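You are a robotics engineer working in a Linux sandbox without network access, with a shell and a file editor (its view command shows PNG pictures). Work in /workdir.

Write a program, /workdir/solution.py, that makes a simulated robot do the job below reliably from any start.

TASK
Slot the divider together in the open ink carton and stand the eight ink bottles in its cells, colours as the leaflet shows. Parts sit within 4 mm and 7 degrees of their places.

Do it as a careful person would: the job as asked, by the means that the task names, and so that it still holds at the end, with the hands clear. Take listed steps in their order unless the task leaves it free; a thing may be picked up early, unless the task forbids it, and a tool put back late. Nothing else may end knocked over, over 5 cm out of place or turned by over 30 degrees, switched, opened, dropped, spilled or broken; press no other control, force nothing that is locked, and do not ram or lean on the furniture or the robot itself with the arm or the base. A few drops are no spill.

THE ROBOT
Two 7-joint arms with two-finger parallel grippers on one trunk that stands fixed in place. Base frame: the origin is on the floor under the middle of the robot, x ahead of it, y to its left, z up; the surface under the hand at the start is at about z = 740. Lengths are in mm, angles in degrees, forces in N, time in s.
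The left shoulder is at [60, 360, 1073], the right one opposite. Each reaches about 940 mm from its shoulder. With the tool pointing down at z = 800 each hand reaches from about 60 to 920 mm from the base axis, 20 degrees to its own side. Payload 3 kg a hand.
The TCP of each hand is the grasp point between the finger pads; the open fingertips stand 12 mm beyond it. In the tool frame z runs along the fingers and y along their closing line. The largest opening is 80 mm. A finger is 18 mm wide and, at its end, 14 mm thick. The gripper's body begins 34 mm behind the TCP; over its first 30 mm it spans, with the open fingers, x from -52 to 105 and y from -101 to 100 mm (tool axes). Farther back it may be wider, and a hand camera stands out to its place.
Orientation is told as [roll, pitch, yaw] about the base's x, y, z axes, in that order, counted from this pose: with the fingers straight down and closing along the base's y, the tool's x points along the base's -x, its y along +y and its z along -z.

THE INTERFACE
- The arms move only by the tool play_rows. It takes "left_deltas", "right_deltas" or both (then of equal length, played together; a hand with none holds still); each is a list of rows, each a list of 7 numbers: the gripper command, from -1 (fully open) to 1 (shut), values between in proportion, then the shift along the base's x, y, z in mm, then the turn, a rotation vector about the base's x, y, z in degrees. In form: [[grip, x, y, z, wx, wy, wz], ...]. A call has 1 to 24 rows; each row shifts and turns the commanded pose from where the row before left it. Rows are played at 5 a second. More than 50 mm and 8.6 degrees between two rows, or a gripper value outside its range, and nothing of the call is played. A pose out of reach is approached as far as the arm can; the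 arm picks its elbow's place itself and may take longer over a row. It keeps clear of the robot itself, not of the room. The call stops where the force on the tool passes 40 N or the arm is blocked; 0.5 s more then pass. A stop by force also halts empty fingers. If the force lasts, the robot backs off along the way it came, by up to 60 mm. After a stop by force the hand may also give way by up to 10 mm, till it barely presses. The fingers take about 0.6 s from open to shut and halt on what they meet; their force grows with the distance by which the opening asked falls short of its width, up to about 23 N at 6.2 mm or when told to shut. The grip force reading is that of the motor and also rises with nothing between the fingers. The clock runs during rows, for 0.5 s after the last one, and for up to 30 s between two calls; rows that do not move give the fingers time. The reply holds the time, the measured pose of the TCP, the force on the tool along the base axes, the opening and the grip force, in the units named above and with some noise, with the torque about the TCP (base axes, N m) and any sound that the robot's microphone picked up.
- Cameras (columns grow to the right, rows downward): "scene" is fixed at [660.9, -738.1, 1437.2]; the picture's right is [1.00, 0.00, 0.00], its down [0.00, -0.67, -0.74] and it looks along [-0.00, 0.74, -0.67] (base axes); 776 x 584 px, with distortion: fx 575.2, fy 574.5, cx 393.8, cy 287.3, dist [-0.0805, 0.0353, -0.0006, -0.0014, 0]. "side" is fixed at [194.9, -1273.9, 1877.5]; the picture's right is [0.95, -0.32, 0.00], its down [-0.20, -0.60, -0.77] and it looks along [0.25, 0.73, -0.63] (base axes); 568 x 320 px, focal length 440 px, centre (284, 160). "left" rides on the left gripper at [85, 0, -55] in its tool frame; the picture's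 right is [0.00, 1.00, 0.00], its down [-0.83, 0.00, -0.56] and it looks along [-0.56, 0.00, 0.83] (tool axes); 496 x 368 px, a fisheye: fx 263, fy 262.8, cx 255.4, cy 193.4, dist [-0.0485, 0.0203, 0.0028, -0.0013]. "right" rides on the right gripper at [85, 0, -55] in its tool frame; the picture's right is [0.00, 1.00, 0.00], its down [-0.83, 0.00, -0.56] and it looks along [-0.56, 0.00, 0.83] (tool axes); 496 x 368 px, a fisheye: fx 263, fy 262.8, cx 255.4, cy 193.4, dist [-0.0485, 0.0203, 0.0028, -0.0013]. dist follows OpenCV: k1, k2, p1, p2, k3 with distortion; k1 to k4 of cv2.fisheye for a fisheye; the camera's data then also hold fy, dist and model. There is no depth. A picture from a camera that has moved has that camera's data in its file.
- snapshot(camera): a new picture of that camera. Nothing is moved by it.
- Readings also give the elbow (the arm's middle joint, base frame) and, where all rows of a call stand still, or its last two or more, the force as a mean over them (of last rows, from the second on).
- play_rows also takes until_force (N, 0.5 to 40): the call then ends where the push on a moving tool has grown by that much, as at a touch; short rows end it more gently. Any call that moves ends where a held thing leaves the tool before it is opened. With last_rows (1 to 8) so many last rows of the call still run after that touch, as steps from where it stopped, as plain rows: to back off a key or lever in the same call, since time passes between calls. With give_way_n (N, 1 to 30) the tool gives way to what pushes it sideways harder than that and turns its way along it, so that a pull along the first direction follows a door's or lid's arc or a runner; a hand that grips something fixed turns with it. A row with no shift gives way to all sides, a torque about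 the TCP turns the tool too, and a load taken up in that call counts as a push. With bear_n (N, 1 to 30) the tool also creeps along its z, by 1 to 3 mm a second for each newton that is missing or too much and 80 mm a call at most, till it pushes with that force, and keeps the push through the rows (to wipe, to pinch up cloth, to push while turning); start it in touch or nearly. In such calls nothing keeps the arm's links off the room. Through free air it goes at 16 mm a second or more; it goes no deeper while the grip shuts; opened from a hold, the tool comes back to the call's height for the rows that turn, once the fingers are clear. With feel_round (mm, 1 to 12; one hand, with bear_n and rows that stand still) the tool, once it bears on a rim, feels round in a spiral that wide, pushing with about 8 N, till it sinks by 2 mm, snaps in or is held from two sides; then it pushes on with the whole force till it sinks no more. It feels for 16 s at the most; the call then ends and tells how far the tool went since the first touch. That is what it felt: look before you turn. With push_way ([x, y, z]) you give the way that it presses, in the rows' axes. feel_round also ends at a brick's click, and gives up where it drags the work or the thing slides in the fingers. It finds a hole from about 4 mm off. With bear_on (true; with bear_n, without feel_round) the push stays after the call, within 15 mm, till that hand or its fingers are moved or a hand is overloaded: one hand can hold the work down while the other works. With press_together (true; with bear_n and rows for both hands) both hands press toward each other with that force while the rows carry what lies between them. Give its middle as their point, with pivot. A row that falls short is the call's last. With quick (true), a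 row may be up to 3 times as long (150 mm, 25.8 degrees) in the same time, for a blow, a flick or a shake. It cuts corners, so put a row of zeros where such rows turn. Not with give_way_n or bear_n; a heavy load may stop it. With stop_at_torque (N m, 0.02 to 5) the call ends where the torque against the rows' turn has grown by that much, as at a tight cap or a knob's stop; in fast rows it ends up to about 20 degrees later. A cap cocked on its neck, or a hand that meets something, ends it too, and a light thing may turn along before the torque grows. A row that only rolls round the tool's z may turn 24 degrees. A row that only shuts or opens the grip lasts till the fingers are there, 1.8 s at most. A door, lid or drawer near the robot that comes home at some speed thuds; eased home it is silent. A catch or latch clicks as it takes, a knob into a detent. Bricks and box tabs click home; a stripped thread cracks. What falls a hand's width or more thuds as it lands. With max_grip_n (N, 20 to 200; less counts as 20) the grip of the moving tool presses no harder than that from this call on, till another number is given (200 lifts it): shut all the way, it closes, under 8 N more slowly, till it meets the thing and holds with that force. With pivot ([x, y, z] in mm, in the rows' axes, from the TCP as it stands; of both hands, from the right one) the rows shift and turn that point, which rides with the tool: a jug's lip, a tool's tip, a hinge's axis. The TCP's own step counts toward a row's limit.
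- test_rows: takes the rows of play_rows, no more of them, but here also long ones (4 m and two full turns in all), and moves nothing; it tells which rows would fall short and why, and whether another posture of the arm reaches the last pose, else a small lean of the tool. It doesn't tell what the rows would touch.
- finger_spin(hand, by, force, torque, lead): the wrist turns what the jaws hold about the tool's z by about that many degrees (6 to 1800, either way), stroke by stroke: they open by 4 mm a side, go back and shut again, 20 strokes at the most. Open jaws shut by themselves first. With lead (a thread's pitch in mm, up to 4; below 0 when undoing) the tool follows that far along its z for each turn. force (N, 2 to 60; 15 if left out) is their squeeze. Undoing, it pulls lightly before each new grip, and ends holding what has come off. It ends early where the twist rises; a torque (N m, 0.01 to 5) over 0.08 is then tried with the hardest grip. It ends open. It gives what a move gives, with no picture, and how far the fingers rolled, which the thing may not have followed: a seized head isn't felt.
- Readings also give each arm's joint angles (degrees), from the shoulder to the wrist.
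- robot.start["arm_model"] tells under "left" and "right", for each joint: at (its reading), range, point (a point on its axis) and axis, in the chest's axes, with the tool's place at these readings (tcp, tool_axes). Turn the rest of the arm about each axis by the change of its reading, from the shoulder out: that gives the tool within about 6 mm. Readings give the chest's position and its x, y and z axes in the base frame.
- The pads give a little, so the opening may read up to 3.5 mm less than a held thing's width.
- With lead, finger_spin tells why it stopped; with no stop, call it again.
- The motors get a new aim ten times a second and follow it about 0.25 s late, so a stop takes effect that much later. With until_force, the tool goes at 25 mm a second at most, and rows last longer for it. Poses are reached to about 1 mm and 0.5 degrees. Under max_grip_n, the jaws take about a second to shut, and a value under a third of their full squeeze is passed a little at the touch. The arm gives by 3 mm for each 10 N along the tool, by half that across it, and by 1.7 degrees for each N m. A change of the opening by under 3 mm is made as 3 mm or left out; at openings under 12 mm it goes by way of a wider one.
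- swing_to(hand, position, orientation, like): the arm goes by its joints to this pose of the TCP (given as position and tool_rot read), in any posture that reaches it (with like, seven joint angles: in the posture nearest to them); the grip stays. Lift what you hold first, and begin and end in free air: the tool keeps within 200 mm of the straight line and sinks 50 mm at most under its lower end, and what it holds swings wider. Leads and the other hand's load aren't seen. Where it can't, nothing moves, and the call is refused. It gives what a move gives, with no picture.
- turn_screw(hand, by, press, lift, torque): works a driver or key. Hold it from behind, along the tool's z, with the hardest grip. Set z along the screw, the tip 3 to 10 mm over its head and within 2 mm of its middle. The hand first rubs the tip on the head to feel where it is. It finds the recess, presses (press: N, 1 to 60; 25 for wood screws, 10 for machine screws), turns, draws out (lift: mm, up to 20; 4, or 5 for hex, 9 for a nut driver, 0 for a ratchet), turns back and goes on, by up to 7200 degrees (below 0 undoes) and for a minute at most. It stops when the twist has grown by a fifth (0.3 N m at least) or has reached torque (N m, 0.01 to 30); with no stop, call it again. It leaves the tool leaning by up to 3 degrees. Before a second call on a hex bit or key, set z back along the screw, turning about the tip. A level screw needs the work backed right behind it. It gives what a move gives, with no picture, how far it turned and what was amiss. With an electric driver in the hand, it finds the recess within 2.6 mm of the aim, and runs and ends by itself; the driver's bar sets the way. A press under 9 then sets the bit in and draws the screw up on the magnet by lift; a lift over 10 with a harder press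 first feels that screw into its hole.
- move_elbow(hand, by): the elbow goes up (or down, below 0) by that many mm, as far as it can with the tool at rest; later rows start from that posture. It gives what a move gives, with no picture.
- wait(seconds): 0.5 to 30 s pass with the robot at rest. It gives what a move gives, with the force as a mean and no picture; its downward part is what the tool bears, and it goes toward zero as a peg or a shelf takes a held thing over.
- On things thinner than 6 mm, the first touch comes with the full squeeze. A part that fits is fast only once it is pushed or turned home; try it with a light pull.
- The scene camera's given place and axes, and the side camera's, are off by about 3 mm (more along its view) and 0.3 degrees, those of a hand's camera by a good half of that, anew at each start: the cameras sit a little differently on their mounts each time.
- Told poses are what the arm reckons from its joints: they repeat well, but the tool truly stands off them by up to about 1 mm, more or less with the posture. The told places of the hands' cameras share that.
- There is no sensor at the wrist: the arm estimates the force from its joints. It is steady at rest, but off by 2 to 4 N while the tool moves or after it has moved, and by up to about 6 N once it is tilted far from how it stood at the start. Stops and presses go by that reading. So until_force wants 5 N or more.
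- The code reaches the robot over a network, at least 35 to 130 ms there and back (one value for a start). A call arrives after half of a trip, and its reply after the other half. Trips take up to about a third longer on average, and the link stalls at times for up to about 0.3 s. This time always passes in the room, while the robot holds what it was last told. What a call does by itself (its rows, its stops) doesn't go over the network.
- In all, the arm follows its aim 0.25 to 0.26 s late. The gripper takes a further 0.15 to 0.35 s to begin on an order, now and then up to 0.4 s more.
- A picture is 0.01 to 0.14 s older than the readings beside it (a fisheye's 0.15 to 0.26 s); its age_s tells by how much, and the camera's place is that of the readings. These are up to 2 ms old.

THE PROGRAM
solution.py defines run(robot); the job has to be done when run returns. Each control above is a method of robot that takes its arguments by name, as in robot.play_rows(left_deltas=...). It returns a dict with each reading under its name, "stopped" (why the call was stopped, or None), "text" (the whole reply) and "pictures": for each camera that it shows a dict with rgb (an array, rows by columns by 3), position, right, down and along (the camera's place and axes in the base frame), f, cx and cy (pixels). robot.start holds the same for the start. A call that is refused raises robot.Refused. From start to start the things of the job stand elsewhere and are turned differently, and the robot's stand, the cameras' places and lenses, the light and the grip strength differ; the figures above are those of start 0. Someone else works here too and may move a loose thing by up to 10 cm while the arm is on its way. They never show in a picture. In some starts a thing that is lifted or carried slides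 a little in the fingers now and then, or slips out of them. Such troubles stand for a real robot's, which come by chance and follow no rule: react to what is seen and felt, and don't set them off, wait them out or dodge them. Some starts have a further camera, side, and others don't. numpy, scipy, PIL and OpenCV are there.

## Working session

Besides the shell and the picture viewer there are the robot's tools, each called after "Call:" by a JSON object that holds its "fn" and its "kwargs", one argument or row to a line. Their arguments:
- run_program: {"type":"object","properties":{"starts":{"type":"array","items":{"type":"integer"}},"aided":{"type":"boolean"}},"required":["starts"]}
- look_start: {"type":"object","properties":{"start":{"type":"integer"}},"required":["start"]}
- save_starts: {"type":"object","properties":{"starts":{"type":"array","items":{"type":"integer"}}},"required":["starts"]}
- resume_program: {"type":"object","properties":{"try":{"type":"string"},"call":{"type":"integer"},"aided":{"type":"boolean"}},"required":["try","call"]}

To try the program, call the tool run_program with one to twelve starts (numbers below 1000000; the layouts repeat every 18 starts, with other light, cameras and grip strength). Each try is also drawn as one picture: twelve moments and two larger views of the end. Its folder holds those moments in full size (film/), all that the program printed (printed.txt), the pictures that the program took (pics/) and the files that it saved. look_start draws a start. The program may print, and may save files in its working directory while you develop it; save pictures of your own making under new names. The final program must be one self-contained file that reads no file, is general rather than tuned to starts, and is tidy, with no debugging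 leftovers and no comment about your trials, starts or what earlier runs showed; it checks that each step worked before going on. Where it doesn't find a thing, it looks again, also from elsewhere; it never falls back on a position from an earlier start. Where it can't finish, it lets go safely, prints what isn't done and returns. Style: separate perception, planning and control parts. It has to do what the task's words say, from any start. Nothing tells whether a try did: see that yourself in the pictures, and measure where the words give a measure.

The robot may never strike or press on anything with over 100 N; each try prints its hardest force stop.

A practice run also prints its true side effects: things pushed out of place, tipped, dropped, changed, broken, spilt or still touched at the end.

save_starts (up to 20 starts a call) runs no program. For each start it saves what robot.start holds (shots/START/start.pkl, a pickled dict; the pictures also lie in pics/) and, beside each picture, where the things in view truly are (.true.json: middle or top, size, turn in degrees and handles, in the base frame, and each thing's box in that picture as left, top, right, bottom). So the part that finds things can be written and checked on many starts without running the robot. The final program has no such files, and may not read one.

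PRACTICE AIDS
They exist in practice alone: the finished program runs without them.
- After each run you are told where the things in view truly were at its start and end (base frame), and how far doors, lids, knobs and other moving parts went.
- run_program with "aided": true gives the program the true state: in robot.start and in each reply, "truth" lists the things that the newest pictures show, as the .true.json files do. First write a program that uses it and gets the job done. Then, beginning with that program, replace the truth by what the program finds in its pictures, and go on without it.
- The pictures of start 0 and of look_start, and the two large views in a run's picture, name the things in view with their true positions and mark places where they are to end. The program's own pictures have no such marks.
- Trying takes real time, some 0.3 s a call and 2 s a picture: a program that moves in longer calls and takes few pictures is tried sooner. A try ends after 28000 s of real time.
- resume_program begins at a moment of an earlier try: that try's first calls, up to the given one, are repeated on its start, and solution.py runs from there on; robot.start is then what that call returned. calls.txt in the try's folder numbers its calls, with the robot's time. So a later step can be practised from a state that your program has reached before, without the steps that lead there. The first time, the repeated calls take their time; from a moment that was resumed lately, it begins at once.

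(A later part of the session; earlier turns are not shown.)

```bash
cd /workdir; wc -l src/*; cat src/a_head.py src/b_world.py
```

```text
  110 src/a_head.py
  293 src/b_world.py
  227 src/c_vision.py
  305 src/d_search.py
  344 src/e_plan.py
   98 src/f_arm.py
  397 src/g_job.py
 1774 total
"""Slots the divider together in the ink carton and fills its cells as the leaflet shows.

The parts of this file: the world model, perception, planning, arm control and the job.
Lengths are in mm and angles in degrees, in the base frame unless a name says otherwise.
"""
import itertools
import math
from collections import Counter
from dataclasses import dataclass, replace
from functools import cached_property, lru_cache

import cv2
import numpy as np
from scipy import ndimage
from scipy.spatial.transform import Rotation

# ============================================================================================
# World model: the measures of the things, their shapes and where they are believed to be
# ============================================================================================

TABLE = 739.0
CARTON_LONG, CARTON_WIDE, CARTON_HIGH, WALL, CELL = 165.0, 85.0, 54.0, 4.0, 40.0
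STRIP_LENGTH = {'long': 156.0, 'short': 76.0}
STRIP_HIGH, STRIP_THICK, SLOT_MOUTH, CHAMFER = 48.0, 3.0, 7.6, (3.0, 6.0)
RACK_WIDE, RACK_LONG, RACK_HIGH, RACK_FLOOR = 110.0, 186.0, 22.0, 8.0
RIDGE_WIDE, GROOVE_WIDE, GROOVES = 8.5, 5.0, (-75.0, -25.0, 25.0, 75.0)
BOTTLE_HIGH, BOTTLE_RADIUS, CAP_RADIUS = 86.0, 17.0, 12.0
LABEL_FROM, LABEL_TO, SHOULDER_FROM, CAP_FROM = 11.2, 39.0, 57.0, 68.0
SHEET_WIDE, SHEET_LONG, SHEET_LEAN, STAND_DEEP = 420.0, 303.0, 30.0, 193.0
INKS = ('red', 'green', 'blue', 'black')
X, Y, UP = np.eye(3)


class Trouble(Exception):
    """Something is not as expected; the job goes on after a new look round."""


class NotSeen(Trouble):
    def __init__(self, what):
        super().__init__(f'cannot see {what}')


class NoWay(Trouble):
    def __init__(self, hand):
        super().__init__(f'no clear way found for the {hand} arm')


def unit(degrees):
    return np.array([math.cos(math.radians(degrees)), math.sin(math.radians(degrees)), 0.0])


def heading(vector):
    return math.degrees(math.atan2(vector[1], vector[0]))


def wrap(degrees, period=360.0):
    return (degrees + period / 2) % period - period / 2


def turn(rotation_vector):
    return Rotation.from_rotvec(np.radians(rotation_vector)).as_matrix()


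def length(vectors):
    return np.linalg.norm(vectors, axis=-1)


def normalised(vectors):
    return vectors / (length(vectors)[..., None] + 1e-9)


TOOL_DOWN = np.diag([-1.0, 1.0, -1.0])


@dataclass(frozen=True)
class Pose:
    """A pose of the tool. A positive pitch swings the fingertips away from the camera's side."""
    position: np.ndarray
    yaw: float
    pitch: float = 0.0
    roll: float = 0.0

    @classmethod
    def of(cls, position, axes):
        return cls(position, *Rotation.from_matrix(axes @ TOOL_DOWN).as_euler('ZYX', degrees=True))

    @property
    def angles(self):
        return np.array([self.yaw, self.pitch, self.roll])

    @cached_property
    def axes(self):
        return Rotation.from_euler('ZYX', self.angles, degrees=True).as_matrix() @ TOOL_DOWN

    @property
    def lean(self):
        return math.degrees(math.acos(min(1.0, -self.axes[2, 2])))

    def shifted(self, by):
        return replace(self, position=self.position + by)

    def at_height(self, z):
        return self.shifted((z - self.position[2]) * UP)

    def drawn_back(self, by):
        return self.shifted(-by * self.axes[:, 2])

    def towards(self, other, share):
        return Pose(self.position + share * (other.position - self.position),
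                    *self.angles + share * (other.angles - self.angles))


def box(low, high, rounding=0.0):
    """A solid: its middle, its half sizes and the radius of its upright edges."""
    low, high = np.array(low, float), np.array(high, float)
    return np.r_[(low + high) / 2, (high - low) / 2, rounding]


def block(long, wide, bottom, top, y=0.0):
    return box((-long / 2, y - wide / 2, bottom), (long / 2, y + wide / 2, top))


def cylinder(radius, bottom, top):
    return box((-radius, -radius, bottom), (radius, radius, top), radius)


def solid_distance(solid, points):
    """Signed distance of points from a solid, both in the same frame."""
    rounding = solid[6]
    over = np.abs(points - solid[:3]) - solid[3:6]
    a, b = over[..., 0] + rounding, over[..., 1] + rounding
    side = np.hypot(np.maximum(a, 0), np.maximum(b, 0)) + np.minimum(np.maximum(a, b), 0) - rounding
    end = over[..., 2]
    return np.hypot(np.maximum(side, 0), np.maximum(end, 0)) + np.minimum(np.maximum(side, end), 0)


def line(start, end, step):
    """Samples along an edge, each a point followed by the edge's direction."""
    start, end = np.array(start, float), np.array(end, float)
    count = max(3, round(length(end - start) / step))
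    points = start + np.outer((np.arange(count) + 0.5) / count, end - start)
    return np.hstack([points, np.tile(normalised(end - start), (count, 1))])


def circle(radius, z, count=32):
    spokes = np.array([unit(360 * i / count) for i in range(count)])
    return np.hstack([radius * spokes + z * UP, np.cross(UP, spokes)])


CORNERS = np.array(list(itertools.product((-1, 1), repeat=3)))


def box_edges(solid, step):
    return np.vstack([line(solid[:3] + solid[3:6] * a, solid[:3] + solid[3:6] * b, step)
                      for a, b in itertools.combinations(CORNERS, 2) if a @ b == 1])


@dataclass(frozen=True)
class Shape:
    """The solids and the sharp edges of a kind of thing, about the middle of its foot."""
    solids: list
    edges: np.ndarray
    round_parts: tuple = ()

    def outline(self, eye):
        """The sharp edges and the contours of the round parts, as seen from eye."""
        contours = []
        for radius, bottom, top in self.round_parts:
            spread = math.degrees(math.acos(min(1.0, radius / max(1.0, length(eye[:2])))))
            for sign in (-1, 1):
                foot = radius * unit(heading(eye) + sign * spread)
                contours.append(line(foot + bottom * UP, foot + top * UP, 3))
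        return np.vstack([self.edges, *contours])


def carton_shape():
    long, wide = CARTON_LONG / 2, CARTON_WIDE / 2
    solids = [block(CARTON_LONG, CARTON_WIDE, 0, WALL)]
    for sign in (-1, 1):
        solids.append(block(CARTON_LONG, WALL, 0, CARTON_HIGH, sign * (wide - WALL / 2)))
        solids.append(box((sign * (long - WALL / 2) - WALL / 2, -wide, 0),
                          (sign * (long - WALL / 2) + WALL / 2, wide, CARTON_HIGH)))
    hollow = box_edges(block(CARTON_LONG - 2 * WALL, CARTON_WIDE - 2 * WALL, WALL, CARTON_HIGH), 4)
    outside = box_edges(block(CARTON_LONG, CARTON_WIDE, 0, CARTON_HIGH), 4)
    return Shape(solids, np.vstack([outside, hollow[hollow[:, 2] == CARTON_HIGH]]))


def rack_shape():
    solids = [block(RACK_WIDE, RACK_LONG, 0, RACK_FLOOR)]
    solids += [block(RACK_WIDE, RIDGE_WIDE, RACK_FLOOR, RACK_HIGH,
                     groove + sign * (GROOVE_WIDE + RIDGE_WIDE) / 2)
               for groove in GROOVES for sign in (-1, 1)]
    return Shape(solids, np.vstack([box_edges(solids[0], 5)] + [box_edges(s, 12) for s in solids[1:]]))


def strip_shape(kind):
    end, half = STRIP_LENGTH[kind] / 2, STRIP_THICK / 2
    mouths = [slot + side * SLOT_MOUTH / 2 for slot in (-CELL, 0, CELL) for side in (-1, 1)]
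    top = [(x, STRIP_HIGH) for x in (-end, *(mouths if kind == 'long' else ()), end)]
    rest = [top[-1], (end, CHAMFER[1]), (end - CHAMFER[0], 0), (CHAMFER[0] - end, 0), (-end, CHAMFER[1]), top[0]]
    sides = [*zip(top[::2], top[1::2]), *zip(rest, rest[1:])]
    edges = [line((a[0], y, a[1]), (b[0], y, b[1]), 4) for a, b in sides for y in (-half, half)]
    edges += [line((x, -0.8, z), (x, 0.8, z), 0.4) for x, z in top + rest[1:-1]]
    return Shape([block(2 * end, STRIP_THICK, 0, STRIP_HIGH)], np.vstack(edges))


def bottle_shape():
    solids = [cylinder(BOTTLE_RADIUS, 0, SHOULDER_FROM + 2), cylinder(CAP_RADIUS, 0, BOTTLE_HIGH)]
    rings = [circle(BOTTLE_RADIUS, z) for z in (3, LABEL_FROM, LABEL_TO)]
    return Shape(solids, np.vstack([*rings, circle(CAP_RADIUS - 0.2, BOTTLE_HIGH - 0.2)]),
                 ((BOTTLE_RADIUS, 4, SHOULDER_FROM - 2), (CAP_RADIUS, CAP_FROM, BOTTLE_HIGH)))


def leaflet_shape():
    edges = box_edges(box((-SHEET_WIDE / 2, 0, 0), (SHEET_WIDE / 2, 1, SHEET_LONG)), 8)
    stand = box((-SHEET_WIDE / 2, 0, 0), (SHEET_WIDE / 2, STAND_DEEP, SHEET_LONG))
    return Shape([stand], edges[edges[:, 1] == 0])


SHAPES = {'carton': carton_shape(), 'rack': rack_shape(), 'bottle': bottle_shape(),
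          'long': strip_shape('long'), 'short': strip_shape('short'), 'leaflet': leaflet_shape()}


FINGER = [box((-9, 0, -5), (9, 14, 11)), box((-10, 8, -18), (10, 21, -5)), box((-11, 12, -34), (11, 26, -18))]
HAND = [box((-21, -101, -60), (21, 101, -34)), box((-32, -104, -112), (32, 104, -60)),
        box((-54, -20, -84), (-26, 20, -43)), box((72, -15, -84), (112, 15, -48)),
        box((21, -15, -100), (112, 15, -70)), cylinder(70, -260, -112)]


def fingers(opening):
    return [(solid + np.r_[0, opening / 2, np.zeros(5)]) * (1, sign, 1, 1, 1, 1, 1)
            for solid in FINGER for sign in (-1, 1)]


@lru_cache
def gripper_shape(opening):
    edges = [box_edges(solid, 5) for solid in fingers(opening)] + [box_edges(solid, 14) for solid in HAND[:-1]]
    return Shape(fingers(opening) + HAND, np.vstack(edges + [circle(70, z, 16) for z in (-112, -185, -260)]))


def part_name(kind, colour):
    return f'{colour} bottle' if kind == 'bottle' else f'{kind} strip'


@dataclass(eq=False)
class Thing:
    kind: str
    position: np.ndarray
    axes: np.ndarray
    colour: str = 'card'
    opening: float = 0.0

    @property
    def shape(self):
        return gripper_shape(round(self.opening)) if self.kind == 'gripper' else SHAPES[self.kind]

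    @property
    def name(self):
        return part_name(self.kind, self.colour) if self.kind in ('bottle', *STRIP_LENGTH) else self.kind

    @property
    def yaw(self):
        return heading(self.axes[:, 0])

    @property
    def upright(self):
        return self.axes[2, 2] > 0.9

    @property
    def middle(self):
        return self.to_base((BOTTLE_HIGH if self.kind == 'bottle' else STRIP_HIGH) / 2 * UP)

    @cached_property
    def points(self):
        return self.to_base(self.shape.edges[:, :3])

    @cached_property
    def bounds(self):
        return self.points.min(0), self.points.max(0)

    def to_base(self, points):
        return np.asarray(points) @ self.axes.T + self.position

    def to_own(self, points):
        return (points - self.position) @ self.axes

    def seen_from(self, frame):
        """This thing in the axes of frame, which is a pose or another thing."""
        return replace(self, position=(self.position - frame.position) @ frame.axes, axes=frame.axes.T @ self.axes)

    def riding_on(self, frame):
        """The reverse of seen_from."""
        return replace(self, position=frame.position + frame.axes @ self.position, axes=frame.axes @ self.axes)

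    def following(self, old, new):
        """This thing after the one that it rests on has gone from old to new."""
        return self.seen_from(old).riding_on(new)

    def gap(self, other, enough=40.0):
        """The distance between two things, told exactly only below enough."""
        gap = enough
        for a, b in ((self, other), (other, self)):
            low, high = a.bounds
            near = b.points[((b.points > low - gap) & (b.points < high + gap)).all(1)]
            if len(near):
                gap = min(gap, a.distance(near).min())
        return gap

    def distance(self, points):
        own = self.to_own(points)
        return np.min([solid_distance(solid, own) for solid in self.shape.solids], axis=0)

    def hides(self, points, eye):
        """Tells for each point whether this thing lies between it and eye."""
        starts = self.to_own(points)
        rays = self.to_own(eye) - starts + 1e-9
        hidden = np.zeros(len(points), bool)
        for solid in self.shape.solids:
            a, b = (solid[:3] - solid[3:6] - starts) / rays, (solid[:3] + solid[3:6] - starts) / rays
            enters, leaves = np.minimum(a, b).max(1).clip(0, 1), np.maximum(a, b).min(1).clip(0, 1)
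            hit = np.flatnonzero(leaves > enters)
            if len(hit):
                along = np.linspace(enters[hit], leaves[hit], 7)[1:-1, :, None]
                hidden[hit] |= solid_distance(solid, starts[hit] + along * rays[hit]).min(0) < -0.25
        return hidden


def resting(kind, colour, spot, yaw, lying=False):
    """A thing on the table. A lying one has its middle over spot and its top toward yaw + 90."""
    foot, axes = np.array([spot[0], spot[1], TABLE]), turn(yaw * UP)
    if kind == 'leaflet':
        axes = axes @ turn(-SHEET_LEAN * X)
    elif lying:
        high, thick = (BOTTLE_HIGH, 2 * BOTTLE_RADIUS) if kind == 'bottle' else (STRIP_HIGH, STRIP_THICK)
        axes = axes @ turn(-90 * X)
        foot += thick / 2 * UP - high / 2 * axes[:, 2]
    return Thing(kind, foot, axes, colour)


@dataclass(eq=False)
class Place:
    """A place in the carton. The leaflet's steps are done in the order of their numbers."""
    step: int
    part: Thing
    filled: bool = False

    def suits(self, thing):
        return (thing.kind, thing.colour) == (self.part.kind, self.part.colour)


def places_for(rows):
    """The places of all parts, from the colours of the carton's back row and front row."""
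    places = [Place(1, Thing('long', WALL * UP, np.eye(3)))]
    places += [Place(3 if x else 2, Thing('short', np.array([x, 0, WALL]), turn(90 * UP))) for x in (0, -CELL, CELL)]
    for step, y, row in zip((4, 5), (CELL / 2, -CELL / 2), rows):
        places += [Place(step, Thing('bottle', np.array([(column - 1.5) * CELL, y, WALL]), np.eye(3), colour))
                   for column, colour in enumerate(row)]
    return places


class World:
    def __init__(self):
        self.carton = self.rack = self.leaflet = self.wall = None
        self.places = []
        self.loose = []
        self.free_table = []

    def seat(self, place):
        return place.part.riding_on(self.carton)

    def open_places(self):
        return [place for place in self.places if not place.filled]

    def missing(self, held):
        """The kinds and colours of the parts that the open places need and that are nowhere known."""
        return (Counter((place.part.kind, place.part.colour) for place in self.open_places())
                - Counter((thing.kind, thing.colour) for thing in (*self.loose, *held)))

    def add_found(self, found, held):
        """Of these things with their supports, adds the surest ones that are missing and have room."""
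        for thing, _ in sorted(found, key=lambda pair: -pair[1]):
            if self.missing(held)[thing.kind, thing.colour] and all(thing.gap(other) > -3 for other in self.things()):
                self.loose.append(thing)

    def things(self, but=None):
        seated = [self.seat(place) for place in self.places if place.filled]
        return [thing for thing in (self.carton, self.rack, self.leaflet, *self.loose, *seated)
                if thing and thing is not but]

    def grooves(self, kind):
        """A strip of this kind in each groove of the rack."""
        return [Thing(kind, np.array([0, y, RACK_FLOOR]), np.eye(3)).riding_on(self.rack) for y in GROOVES]

    def in_rack(self, thing):
        x, y, z = self.rack.to_own(thing.position)
        return (thing.kind != 'bottle' and abs(thing.axes[:, 0] @ self.rack.axes[:, 0]) > 0.999 and thing.upright
                and abs(x) < RACK_WIDE / 2 and abs(y) < RACK_LONG / 2 and z < RACK_FLOOR + 3)

    def is_ready(self, thing):
        """Tells whether a part stands so that it can go straight to its place."""
        if thing.kind == 'bottle':
            return thing.upright and thing.position[2] < TABLE + 2
        return self.in_rack(thing)
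```

```bash
cd /workdir; cat src/c_vision.py
```

```text
# ============================================================================================
# Perception: colours and edges in the hand cameras' pictures
# ============================================================================================

# Mean and spread of log(red / green), log(blue / green) and log brightness, less the table's.
COLOURS = [
    ('table', (0.0, 0.0, -0.05), (0.06, 0.05, 0.45)),
    ('red', (1.25, -0.06, -0.55), (0.22, 0.09, 0.55)),
    ('green', (-0.36, -0.42, -0.6), (0.2, 0.1, 0.55)),
    ('blue', (0.0, 0.58, -0.55), (0.16, 0.13, 0.55)),
    ('black', (0.26, 0.02, -1.1), (0.1, 0.07, 0.45)),
    ('paper', (0.32, -0.1, 0.15), (0.1, 0.08, 0.4)),
    ('brown', (0.58, -0.32, -0.45), (0.12, 0.12, 0.6)),
    ('brown', (0.8, -0.58, -0.45), (0.17, 0.16, 0.7)),
]
# The rack's wood is a pinker brown than the card of the carton and the strips.
PINKNESS, WOOD_FROM = (1.1, 1.0, 0.0), 0.29
CAMERA_PLACE = np.array([85.0, 0.0, -55.0])
CAMERA_AXES = turn(-34.2 * Y) @ turn(90 * UP)


def sample(image, pixels):
    """The image's values at these pixels; zero outside it."""
    flat = pixels.reshape(-1, pixels.shape[-2], 2).astype(np.float32)
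    values = cv2.remap(image, flat, None, cv2.INTER_LINEAR)
    return values.reshape(pixels.shape[:-1] + image.shape[2:])


class View:
    """A picture of a hand camera, with the tool's pose and opening when it was taken."""

    def __init__(self, picture, opening, mount_error):
        self.rgb = np.asarray(picture['rgb'], np.float32)
        self.axes = np.column_stack([picture['right'], picture['down'], picture['along']])
        tool_axes = self.axes @ CAMERA_AXES.T
        self.tool = Thing('gripper', picture['position'] - tool_axes @ CAMERA_PLACE, tool_axes, opening=opening)
        self.eye = picture['position'] + tool_axes @ mount_error
        self.focal = np.array([picture['f'], picture['fy']])
        self.centre = np.array([picture['cx'], picture['cy']])
        self.distortion = [*picture['dist'][::-1], 1.0]

    def project(self, points):
        rays = (points - self.eye) @ self.axes
        off_axis = length(rays[..., :2]) + 1e-9
        angle = np.minimum(np.arctan2(off_axis, rays[..., 2]), 1.5)
        radius = angle * np.polyval(self.distortion, angle ** 2)
        return rays[..., :2] * (radius / off_axis)[..., None] * self.focal + self.centre

    @cached_property
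    def free(self):
        """One where the picture shows the room, zero on the gripper and outside the lens."""
        mask = np.zeros(self.rgb.shape[:2], np.uint8)
        mask[2:-2, 2:-2] = 1
        dark, _ = ndimage.label(self.rgb.max(2) < 6)
        rim = np.isin(dark, [n for n in dark[[0, 0, -1, -1], [0, -1, 0, -1]] if n])
        mask[ndimage.binary_dilation(rim, iterations=4)] = 0
        palm = [box((-21, y, -45), (21, y + 20, -34)) for y in range(-110, 110, 20)]
        for solid in fingers(self.tool.opening + 1) + palm:
            pixels = self.project(self.tool.to_base(solid[:3] + (solid[3:6] + 0.8) * CORNERS))
            cv2.fillConvexPoly(mask, cv2.convexHull(pixels.round().astype(np.int32)), 0)
        return mask.astype(np.float32)

    @cached_property
    def shares(self):
        """For each colour name, a picture of how likely each pixel is of that colour."""
        red, green, blue = np.log(cv2.GaussianBlur(self.rgb, (0, 0), 0.8) + 5).transpose(2, 0, 1)
        tint = np.dstack([red - green, blue - green, (red + green + blue) / 3])
        coolest = tint[(self.free > 0) & (tint[..., 0] < -0.1) & (np.abs(tint[..., 1]) < 0.25)]
        tint -= np.median(coolest, axis=0) if len(coolest) > 500 else (-0.27, -0.05, 4.5)
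        odds = {}
        for name, mean, spread in COLOURS:
            misfit = (((tint - np.float32(mean)) / np.float32(spread)) ** 2).sum(2)
            odds[name] = odds.get(name, 0) + np.exp(-misfit / 2)
        total = sum(odds.values()) + 1e-4
        odds['wood'] = odds['brown'] * (0.5 + 8 * (tint @ np.float32(PINKNESS) - WOOD_FROM)).clip(0, 1)
        odds['card'] = odds['brown'] - odds['wood']
        return {name: value / total * self.free for name, value in odds.items()}

    @cached_property
    def gradients(self):
        """Colour gradients along the columns and the rows, relative to the light nearby."""
        smooth = cv2.GaussianBlur(self.rgb, (0, 0), 0.7)
        light = cv2.GaussianBlur(self.rgb.mean(2), (0, 0), 5)[..., None] + 25
        return [cv2.Sobel(smooth, cv2.CV_32F, dx, 1 - dx) / (8 * light) for dx in (1, 0)]


PROFILE_STEP = 0.5
EDGE_CONTRAST = 0.05


@dataclass
class Matches:
    """The edges in the pictures across the outline of a thing, one row for each sample."""
    offsets: np.ndarray
    strength: np.ndarray
    peaks: np.ndarray
    slopes: np.ndarray


def match_outline(thing, views, motions, pivot, window, others, samples=None):
    """Looks for edges across the thing's outline, as far as the motions in window could take it."""
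    found = []
    for view in views:
        own = thing.shape.outline(thing.to_own(view.eye)) if samples is None else samples
        points, directions = thing.to_base(own[:, :3]), own[:, 3:] @ thing.axes.T
        pixels = view.project(points)
        along = view.project(points + directions) - pixels
        seen = length(along) * length(points - view.eye) > 0.2 * view.focal[0]
        if samples is None:
            seen &= sample(view.free, pixels) > 0.5
            for other in (thing, *others):
                seen[seen] = ~other.hides(points[seen], view.eye)
        if seen.any():
            points, pixels, along = points[seen], pixels[seen], normalised(along[seen])
            across = along[:, ::-1] * (1, -1)
            shifts = motions[:, None, :3] + np.cross(np.radians(motions[:, None, 3:]), points - pivot)
            slopes = ((view.project(points + 0.1 * shifts) - pixels) * across).sum(2).T * 10
            found.append((view, pixels, along, across, slopes))
    if not found:
        return None
    slopes = np.vstack([entry[4] for entry in found])
    reach = min(50, math.ceil(np.percentile(np.abs(slopes) @ window, 90)) + 3)
    offsets = np.arange(-reach, reach + 0.1, PROFILE_STEP)
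    profiles = []
    for view, pixels, along, across, _ in found:
        probes = pixels[:, None] + offsets[:, None] * across[:, None]
        gx, gy = (sum(sample(gradient, probes + step * along[:, None]) for step in (-1.5, 0, 1.5)) / 3
                  for gradient in view.gradients)
        crossing, running = (length(gx * way[:, :1, None] + gy * way[:, 1:, None]) for way in (across, along))
        profile = np.maximum(crossing - 0.7 * running, 0)
        profiles.append(profile if samples is not None else profile * sample(view.free, probes))
    profile = np.vstack(profiles)
    before, middle, after = profile[:, :-2], profile[:, 1:-1], profile[:, 2:]
    is_peak = (middle >= before) & (middle > after)
    fraction = (after - before) / (2 * (2 * middle - before - after).clip(1e-6))
    strength = is_peak * middle ** 2 / (middle ** 2 + EDGE_CONTRAST ** 2)
    return Matches(offsets[1:-1], strength, offsets[1:-1] + PROFILE_STEP * fraction.clip(-1, 1), slopes)


def likely_motions(matches, window):
    """The few motions on a grid over window that lay the outline on the most edges."""
    steps = 6 if np.count_nonzero(window) < 4 else 2
    grid = np.stack(np.meshgrid(*[np.linspace(-size, size, 2 * steps + 1) if size else [0.0]
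                                  for size in window], indexing='ij'), -1)
    blur = max(0.7, 0.4 * np.median(length(matches.slopes * window)) / steps)
    strength = ndimage.gaussian_filter1d(matches.strength, blur / PROFILE_STEP, axis=1, mode='constant')
    strength[:, [0, -1]] = 0
    shifts = matches.slopes @ grid.reshape(-1, len(window)).T
    columns = ((shifts - matches.offsets[0]) / PROFILE_STEP).round().astype(int).clip(0, strength.shape[1] - 1)
    score = np.take_along_axis(strength, columns, 1).sum(0).reshape(grid.shape[:-1])
    tops = score == ndimage.maximum_filter(score, 3)
    return grid[tops][np.argsort(-score[tops])[:5]]


def polished(matches, motion, spread):
    """The least-squares motion onto the nearest edges, and how well the samples then lie on them."""
    rows = np.arange(len(matches.slopes))
    for tolerance in (1.8, 1.3, 0.9, 0.9):
        misses = matches.peaks - (matches.slopes @ motion)[:, None]
        pull = matches.strength * np.exp(-0.5 * (misses / tolerance) ** 2)
        nearest = pull.argmax(1)
        weights, targets = pull[rows, nearest], matches.peaks[rows, nearest]
        normal = matches.slopes.T @ (matches.slopes * weights[:, None]) + np.diag(1 / np.square(spread))
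        motion = np.linalg.solve(normal, matches.slopes.T @ (weights * targets))
    return motion, weights.mean()


def moved(thing, twist, pivot):
    rotation = turn(twist[3:])
    return replace(thing, position=pivot + rotation @ (thing.position - pivot) + twist[:3],
                   axes=rotation @ thing.axes)


def shift(direction):
    return np.r_[direction, 0, 0, 0]


def spin(axis):
    return np.r_[0, 0, 0, axis]


def fit(thing, views, freedoms, others=(), pivot=None, samples=None):
    """Moves a thing onto its edges in the views; gives it and the share of its outline found.

    freedoms lists pairs of a motion and how far to search along it.
    """
    motions, window = (np.array(column, float) for column in zip(*freedoms))
    pivot = thing.position if pivot is None else pivot
    support = 0.0
    for share in (1.0, 0.7, 0.0):
        matches = match_outline(thing, views, motions, pivot, share * window, others, samples)
        if matches is None:
            return thing, 0.0
        motion, support = max((polished(matches, start, np.maximum(window, 1.0))
                               for start in [0 * window, *likely_motions(matches, share * window)]),
                              key=lambda result: result[1])
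        twist = motion @ motions
        thing, pivot = moved(thing, twist, pivot), pivot + twist[:3]
    return thing, support


def on_table(thing, by, degrees):
    """The freedoms of a thing that rests on the table."""
    return [(shift(unit(thing.yaw)), by), (shift(unit(thing.yaw + 90)), by), (spin(UP), degrees)]


def any_way(thing, by):
    """The freedoms of a strip that may have moved in any way about its middle."""
    return ([(shift(axis), by) for axis in thing.axes.T]
            + [(spin(axis), share * by) for axis, share in zip(thing.axes.T, (2, 1, 1))])


def mount_error(views):
    """How far the camera sits off its told place, in tool axes, from where it sees the open pads."""
    errors = []
    for view in views:
        y = view.tool.opening / 2
        pad = np.vstack([line((8.5, y + 9.3, -4), (8.5, y + 9.3, 7), 1),
                         line((7, y + 7.95, -5.1), (-7, y + 7.95, -5.1), 1.2),
                         line((8.5, y + 3, 10.2), (8.5, y + 9, 10.2), 1)])
        seen, support = fit(view.tool, [view], [(shift(axis), 6) for axis in view.tool.axes.T],
                            samples=np.vstack([pad, pad * (1, -1, 1, 1, -1, 1)]))
        if support > 0.6:
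            errors.append(-view.tool.to_own(seen.position))
    return np.median(errors, axis=0) if errors else np.zeros(3)
```

```bash
cd /workdir; cat src/d_search.py
```

```text
# ============================================================================================
# Perception: finding the things
# ============================================================================================

SEARCH_STEP = 4.0
SEARCH_GRID = np.stack(np.meshgrid(np.arange(160, 1200, SEARCH_STEP),
                                   np.arange(-760, 760, SEARCH_STEP), indexing='ij'), -1)


def patch(long, wide, z, y=0.0, counts=(7, 4)):
    return [(a, y + b, z) for a in np.linspace(-long / 2, long / 2, counts[0])
            for b in np.linspace(-wide / 2, wide / 2, counts[1])]


def border(long, wide, z, y=0.0):
    return [p for p in patch(long, wide, z, y, (7, 7))
            if abs(p[0]) > 0.49 * long or abs(p[1] - y) > 0.49 * wide]


def probes(kind, lying):
    """Points inside and just outside a thing that rests on the table, and the yaws to try."""
    if kind == 'carton':
        inside = [p for z in (3, 52) for p in patch(CARTON_LONG - 8, CARTON_WIDE - 8, z)]
        return inside, border(CARTON_LONG + 14, CARTON_WIDE + 14, 52), range(0, 180, 6)
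    if kind == 'rack':
        inside = patch(RACK_WIDE - 8, RACK_LONG - 8, 3, counts=(5, 8))
        return inside, border(RACK_WIDE + 16, RACK_LONG + 16, 17), range(0, 180, 6)
    if kind == 'leaflet':
        slope = math.tan(math.radians(SHEET_LEAN))
        inside = [p for z in (17, 130, 245) for p in patch(SHEET_WIDE - 14, 0, z, z * slope, (14, 1))]
        outside = [p for z in (17, 130, 245) for p in patch(SHEET_WIDE + 16, 0, z, z * slope, (2, 1))]
        return inside, outside + patch(SHEET_WIDE, 0, 3, -8, (6, 1)), range(-150, -30, 4)
    if lying:
        inside = patch(20, 12, 17, 8, (3, 2)) + patch(12, 18, 17, 29, (2, 3)) + patch(20, 0, 17, -38, (3, 1))
        return inside, border(46, 98, 17) + patch(20, 12, 17, -18, (3, 2)), range(0, 360, 12)
    inside = [*circle(7, 82, 6)[:, :3], *circle(10, 52, 6)[:, :3]]
    return inside, [*circle(19, 82, 10)[:, :3], *circle(25, 52, 10)[:, :3]], [0]


class Search:
    """Lays the colours of several views over each other, height by height, to find things."""

    def __init__(self, views):
        self.views = views
        self.pixels = {}

    def evidence(self, z, colour):
        """Over the search grid at this height: how surely the colour is there, and how surely not."""
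        if z not in self.pixels:
            points = np.dstack([SEARCH_GRID, np.full(SEARCH_GRID.shape[:2], TABLE + z)])
            self.pixels[z] = [view.project(points).astype(np.float32) for view in self.views]
        free, there, table = (np.array([sample(image(view), pixels)
                                        for view, pixels in zip(self.views, self.pixels[z])])
                              for image in (lambda v: v.free, lambda v: v.shares[colour],
                                            lambda v: v.shares['table']))
        return (there.sum(0) - 2 * table.sum(0)) / (free.sum(0) + 0.2), (free - there).max(0)

    def free_table(self):
        """Spots with nothing but bare table around them."""
        ground = np.dstack([SEARCH_GRID, np.full(SEARCH_GRID.shape[:2], TABLE)])
        bare = np.max([sample(view.shares['table'], view.project(ground)) for view in self.views], axis=0) > 0.3
        roomy = ndimage.distance_transform_edt(ndimage.median_filter(bare, 3)) * SEARCH_STEP > 55
        return SEARCH_GRID[::8, ::8][roomy[::8, ::8]]

    def candidates(self, kind, colour, count, lying=False):
        """The places where a thing of this kind fits the colours best."""
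        inside, outside, yaws = probes(kind, lying)
        layers = {z: self.evidence(z, colour) for z in {p[2] for p in [*inside, *outside]}}
        margin, (rows, columns) = 80, SEARCH_GRID.shape[:2]
        layers = {z: [np.pad(image, margin) for image in images] for z, images in layers.items()}
        scores = np.zeros((len(yaws), rows, columns), np.float32)
        for score, yaw in zip(scores, yaws):
            for side, points, weight in ((0, inside, 0.6), (1, outside, 0.4)):
                offsets = (np.array(points) @ turn(yaw * UP).T / SEARCH_STEP).round().astype(int) + margin
                for (i, j, _), point in zip(offsets, points):
                    score += weight / len(points) * layers[point[2]][side][i:i + rows, j:j + columns]
        best = scores.max(0)
        tops = np.argwhere((best == ndimage.maximum_filter(best, 7)) & (best > 0.5))
        tops = sorted(map(tuple, tops), key=lambda top: -best[top])[:count]
        return [resting(kind, colour, SEARCH_GRID[i, j], yaws[scores[:, i, j].argmax()], lying) for i, j in tops]

    def matches(self, kind, colour, count, lying=False, others=()):
        """The candidates whose outlines are really there, each with its support, the best first."""
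        degrees = 0 if kind == 'bottle' and not lying else 8
        found = [fit(guess, self.views, on_table(guess, 12 if kind == 'leaflet' else 8, degrees), others)
                 for guess in self.candidates(kind, colour, count, lying)]
        return sorted((pair for pair in found if is_there(*pair, self.views, others)), key=lambda pair: -pair[1])


LEAST_SUPPORT = {'carton': 0.45, 'rack': 0.33, 'leaflet': 0.45, 'bottle': 0.42, 'long': 0.28, 'short': 0.33}


def ink_share(bottle, views, others=()):
    """How much of a bottle's cap and shoulder shows its colour, in the median of the views."""
    points = bottle.to_base(np.outer((58, 72, 78, 84), UP))
    shares = []
    for view in views:
        pixels = view.project(points)
        seen = sample(view.free, pixels) > 0.9
        for other in others:
            seen &= ~other.hides(points, view.eye)
        if seen.any():
            colours = ('black', 'paper') if bottle.colour == 'black' else (bottle.colour,)
            shares.append(sum(sample(view.shares[colour], pixels)[seen].mean() for colour in colours))
    return np.median(shares) if shares else 0.0


def is_there(thing, support, views, others=()):
    return support > LEAST_SUPPORT[thing.kind] and (thing.kind != 'bottle' or ink_share(thing, views, others) > 0.55)


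def tracked(thing, views, others):
    """The thing where the views show it, close to where it was believed to be."""
    freedoms = on_table(thing, 7, 0 if thing.kind == 'bottle' and thing.upright else 4)
    if thing.kind == 'carton':
        thing = replace(thing, position=np.array([*thing.position[:2], TABLE]))
        freedoms.append((shift(UP), 0))
    seen, support = fit(thing, views, freedoms, others, thing.middle)
    if not is_there(seen, support, views, others):
        raise NotSeen(f'the {thing.name} where it was')
    return seen


def track_held(load, view):
    """How a bottle now sits in the fingers, in tool axes, or None if the view does not show it."""
    bottle = load.riding_on(view.tool)
    closing, along = view.tool.axes[:, 1], bottle.axes[:, 2]
    freedoms = [(shift(np.cross(closing, along)), 6), (shift(along), 7), (shift(closing), 0), (spin(closing), 8)]
    seen, support = fit(bottle, [view], freedoms, pivot=view.tool.position)
    return seen.seen_from(view.tool) if is_there(seen, support, [view]) else None


def find_fixtures(world, search):
    """Finds the carton, the rack and the leaflet and reads it; the carton keeps its back row."""
    back = world.carton.yaw if world.carton else -90.0
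    for kind, colour in (('carton', 'brown'), ('rack', 'brown'), ('leaflet', 'paper')):
        others = [world.carton] if kind == 'rack' else []
        found = [thing for thing, _ in search.matches(kind, colour, 4)
                 if all(thing.gap(other) > -2 for other in others)]
        if not found:
            raise NotSeen(f'the {kind}')
        thing = found[0]
        if kind == 'carton':
            thing = resting(kind, colour, thing.position, back + wrap(thing.yaw - back, 180))
        setattr(world, kind, thing)
    world.free_table = search.free_table()
    if not world.places:
        behind = world.leaflet.position + STAND_DEEP * unit(world.leaflet.yaw + 90)
        world.wall = Thing('wall', behind, turn(world.leaflet.yaw * UP))
        world.places = places_for(read_leaflet(world.leaflet, search.views))


PANEL_MIDDLE, PANEL_PITCH = np.array([150.0, 0.0, 67.0]), 22.3


def read_leaflet(leaflet, views):
    """The colours of the back row and the front row in the leaflet's view from above."""
    discs = np.array([[(column - 1.5, 0, row) for column in range(4)] for row in (0.5, -0.5)]) * PANEL_PITCH
    spots = circle(3.5, 0, 6)[:, [0, 2, 1]]
    best, rows = 0.5, None
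    for view in views:
        for du, dv in itertools.product(range(-12, 13, 2), repeat=2):
            pixels = view.project(leaflet.to_base(PANEL_MIDDLE + (du, 0, dv) + discs[:, :, None] + spots))
            shares = np.array([sample(view.shares[ink], pixels).mean(2) for ink in INKS])
            if shares.max(0).min() > best and len(set(shares.argmax(0).flat)) > 1:
                best, rows = shares.max(0).min(), [[INKS[i] for i in row] for row in shares.argmax(0)]
    if rows is None:
        raise NotSeen("the leaflet's view from above")
    return rows


def card_cover(faces, normals, views):
    """For each set of points on a flat face: how much of it shows card, less what shows through it."""
    cover = total = 0.0
    for view in views:
        rays = faces.mean(1) - view.eye
        area = np.abs((rays * normals).sum(-1)) / length(rays) ** 3
        pixels = view.project(faces)
        shares = view.shares
        cover += area * sample(shares['card'] - shares['wood'] - shares['table'], pixels).mean(1)
        total += area * sample(view.free, pixels).mean(1)
    return cover / (total + 1e-7)


def fitted_in_groove(guess, views, others):
    """The strip where it stands along its groove, and its support; none unless its face shows card."""
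    along, across, end = guess.axes[:, 0], guess.axes[:, 1], STRIP_LENGTH[guess.kind] / 2
    slides = np.arange(-40.0, 41.0)
    face = guess.to_base([(x, 0, z) for x in np.arange(1 - end, end, 2) for z in (27, 35, 43)])
    cover = card_cover(face + np.outer(slides, along)[:, None], across, views)
    found = [fit(replace(guess, position=guess.to_base(slide * X)), views,
                 [(shift(along), 4), (shift(across), 1), (spin(along), 7)], others)
             for slide in (0, slides[cover > cover.max() - 0.04].mean()) if np.interp(slide, slides, cover) > 0.2]
    seen, support = max(found, key=lambda pair: pair[1], default=(guess, 0.0))
    slide = guess.to_own(seen.position)[0]
    return replace(guess, position=guess.to_base(slide * X)) if abs(slide) > 2 else guess, support


def strips_in_rack(world, views):
    """The strips that stand in the grooves, each with its support."""
    strips = []
    for guesses in zip(world.grooves('long'), world.grooves('short')):
        found = [fitted_in_groove(guess, views, [world.rack, world.carton]) for guess in guesses]
        strips += [pair for pair in found if pair[1] > 0.36][:1]
    return strips


def bottles_on_table(search, colour):
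    return search.matches('bottle', colour, 5) + search.matches('bottle', colour, 2, lying=True)


def bottles_in_open_cells(world, views, colour):
    guesses = [replace(world.seat(place), colour=colour) for place in world.open_places() if place.part.kind == 'bottle']
    found = [fit(guess, views, on_table(guess, 2, 0), world.things()) for guess in guesses]
    return [pair for pair in found if is_there(*pair, views, world.things())]


def unexplained_card(view, known):
    """A picture: one on card that none of the known things explains, minus one where there is no card."""
    unexplained = view.free.copy()
    for thing in known:
        if thing.kind not in ('rack', 'bottle'):
            hull = cv2.convexHull(view.project(thing.points).round().astype(np.int32))
            cv2.fillConvexPoly(unexplained, hull, 0)
            cv2.polylines(unexplained, [hull], True, 0, 5)
    return view.shares['card'] * (1 + unexplained) - view.free


def card_spots(views, known):
    """The spots of the table over which the most unexplained card is seen."""
    pictures, amount = [unexplained_card(view, known) for view in views], 0.0
    for z in (2, 12, 23, 35, 48, 62):
        points = np.dstack([SEARCH_GRID, np.full(SEARCH_GRID.shape[:2], TABLE + z)])
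        pixels = [view.project(points) for view in views]
        seen = sum(sample(view.free, at) for view, at in zip(views, pixels))
        amount += (sum(map(sample, pictures, pixels)) / (seen + 1)).clip(0) ** 2
    amount = ndimage.gaussian_filter(amount, 4)
    tops = (amount == ndimage.maximum_filter(amount, 15)) & (amount > 0.005)
    return SEARCH_GRID[tops][np.argsort(-amount[tops])]


def covering_strips(kind, spot, views, known):
    """The few poses near spot, however tilted, in which a strip covers the most unexplained card."""
    random, end = np.random.default_rng(0), STRIP_LENGTH[kind] / 2
    face = np.array(patch(2 * end - 4, STRIP_HIGH - 4, 0, counts=(round(end / 4), 6)))[:, [0, 2, 1]]
    pictures = [unexplained_card(view, known) for view in views]

    def rated(middles, axes):
        points = middles[:, None] + face @ axes.transpose(0, 2, 1)
        lift = (TABLE + 3 - points[..., 2].min(1, keepdims=True)).clip(0) * UP
        cover = 0.0
        for view, picture in zip(views, pictures):
            rays = middles - view.eye
            area = (np.abs((normalised(rays) * axes[:, :, 1]).sum(1)) + 0.06) / length(rays)
            cover += area * sample(picture, view.project(points + lift[:, None])).mean(1)
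        return middles + lift, axes, cover

    found = rated(np.array([*spot, TABLE + 25]) + random.normal(0, 15, (3000, 3)),
                  Rotation.random(3000, random).as_matrix())
    found = [column[np.argsort(-found[2])[:32]] for column in found]
    for size in np.geomspace(10, 0.7, 30):
        middles, axes = (np.repeat(column, 12, axis=0) for column in found[:2])
        twists = size * random.normal(0, 1, (len(axes), 6)) * random.uniform(0, 1, (len(axes), 1))
        twists[::12] = 0
        tried = rated(middles + twists[:, :3], axes @ turn(twists[:, 3:] * (2.5, 60 / end, 60 / end)))
        best = tried[2].reshape(-1, 12).argmax(1) + np.arange(0, len(axes), 12)
        found = [column[best] for column in tried]
    strips = []
    for middle, axes, _ in sorted(zip(*found), key=lambda entry: -entry[2]):
        if all(length(middle - other.middle) > 4 or abs(axes[:, 1] @ other.axes[:, 1]) < 0.98 for other in strips):
            strips.append(Thing(kind, middle - STRIP_HIGH / 2 * axes[:, 2], axes))
    return strips[:6]


def slot_brightness(strip, views):
    """How bright the views are where the strip's slots should be; slots are dark."""
    slots, heights = ((-CELL, 0, CELL), (30, 36, 42)) if strip.kind == 'long' else ((0,), (6, 12, 18))
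    total = 0.0
    for view in views:
        eye = strip.to_own(view.eye) - STRIP_HIGH / 2 * UP
        points = strip.to_base([(x, math.copysign(1, eye[1]), z) for x in slots for z in heights])
        total += abs(eye[1]) / (eye @ eye) * np.log(sample(view.rgb, view.project(points)) + 5).mean()
    return total


def fallen_strips(kind, spot, close_views, views, known):
    """Strips that may have come to rest near spot in any pose, each with its support."""
    found = []
    for strip in covering_strips(kind, spot, close_views + views, known):
        strip, _ = fit(strip, close_views, any_way(strip, 4), known, strip.middle)
        strip = min(strip, moved(strip, spin(180 * strip.axes[:, 0]), strip.middle),
                    key=lambda option: slot_brightness(option, close_views))
        found.append(fit(strip, close_views, any_way(strip, 2), known, strip.middle))
    return [pair for pair in found if pair[1] > 0.5]


def is_seated(world, place, views):
    """Tells whether the part is in its place. For a strip it takes views along and across it."""
    seat = world.seat(place)
    others = [thing for thing in world.things() if length(thing.middle - seat.middle) > 1 or thing.kind != seat.kind]
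    freedoms = on_table(seat, 3, 0) if seat.kind == 'bottle' else [(shift(seat.axes[:, 1]), 1.5), (spin(UP), 3)]
    seen, support = fit(seat, views, freedoms, others, seat.middle)
    return is_there(seen, support, views, others) and length(seen.middle - seat.middle) < 3.5
```

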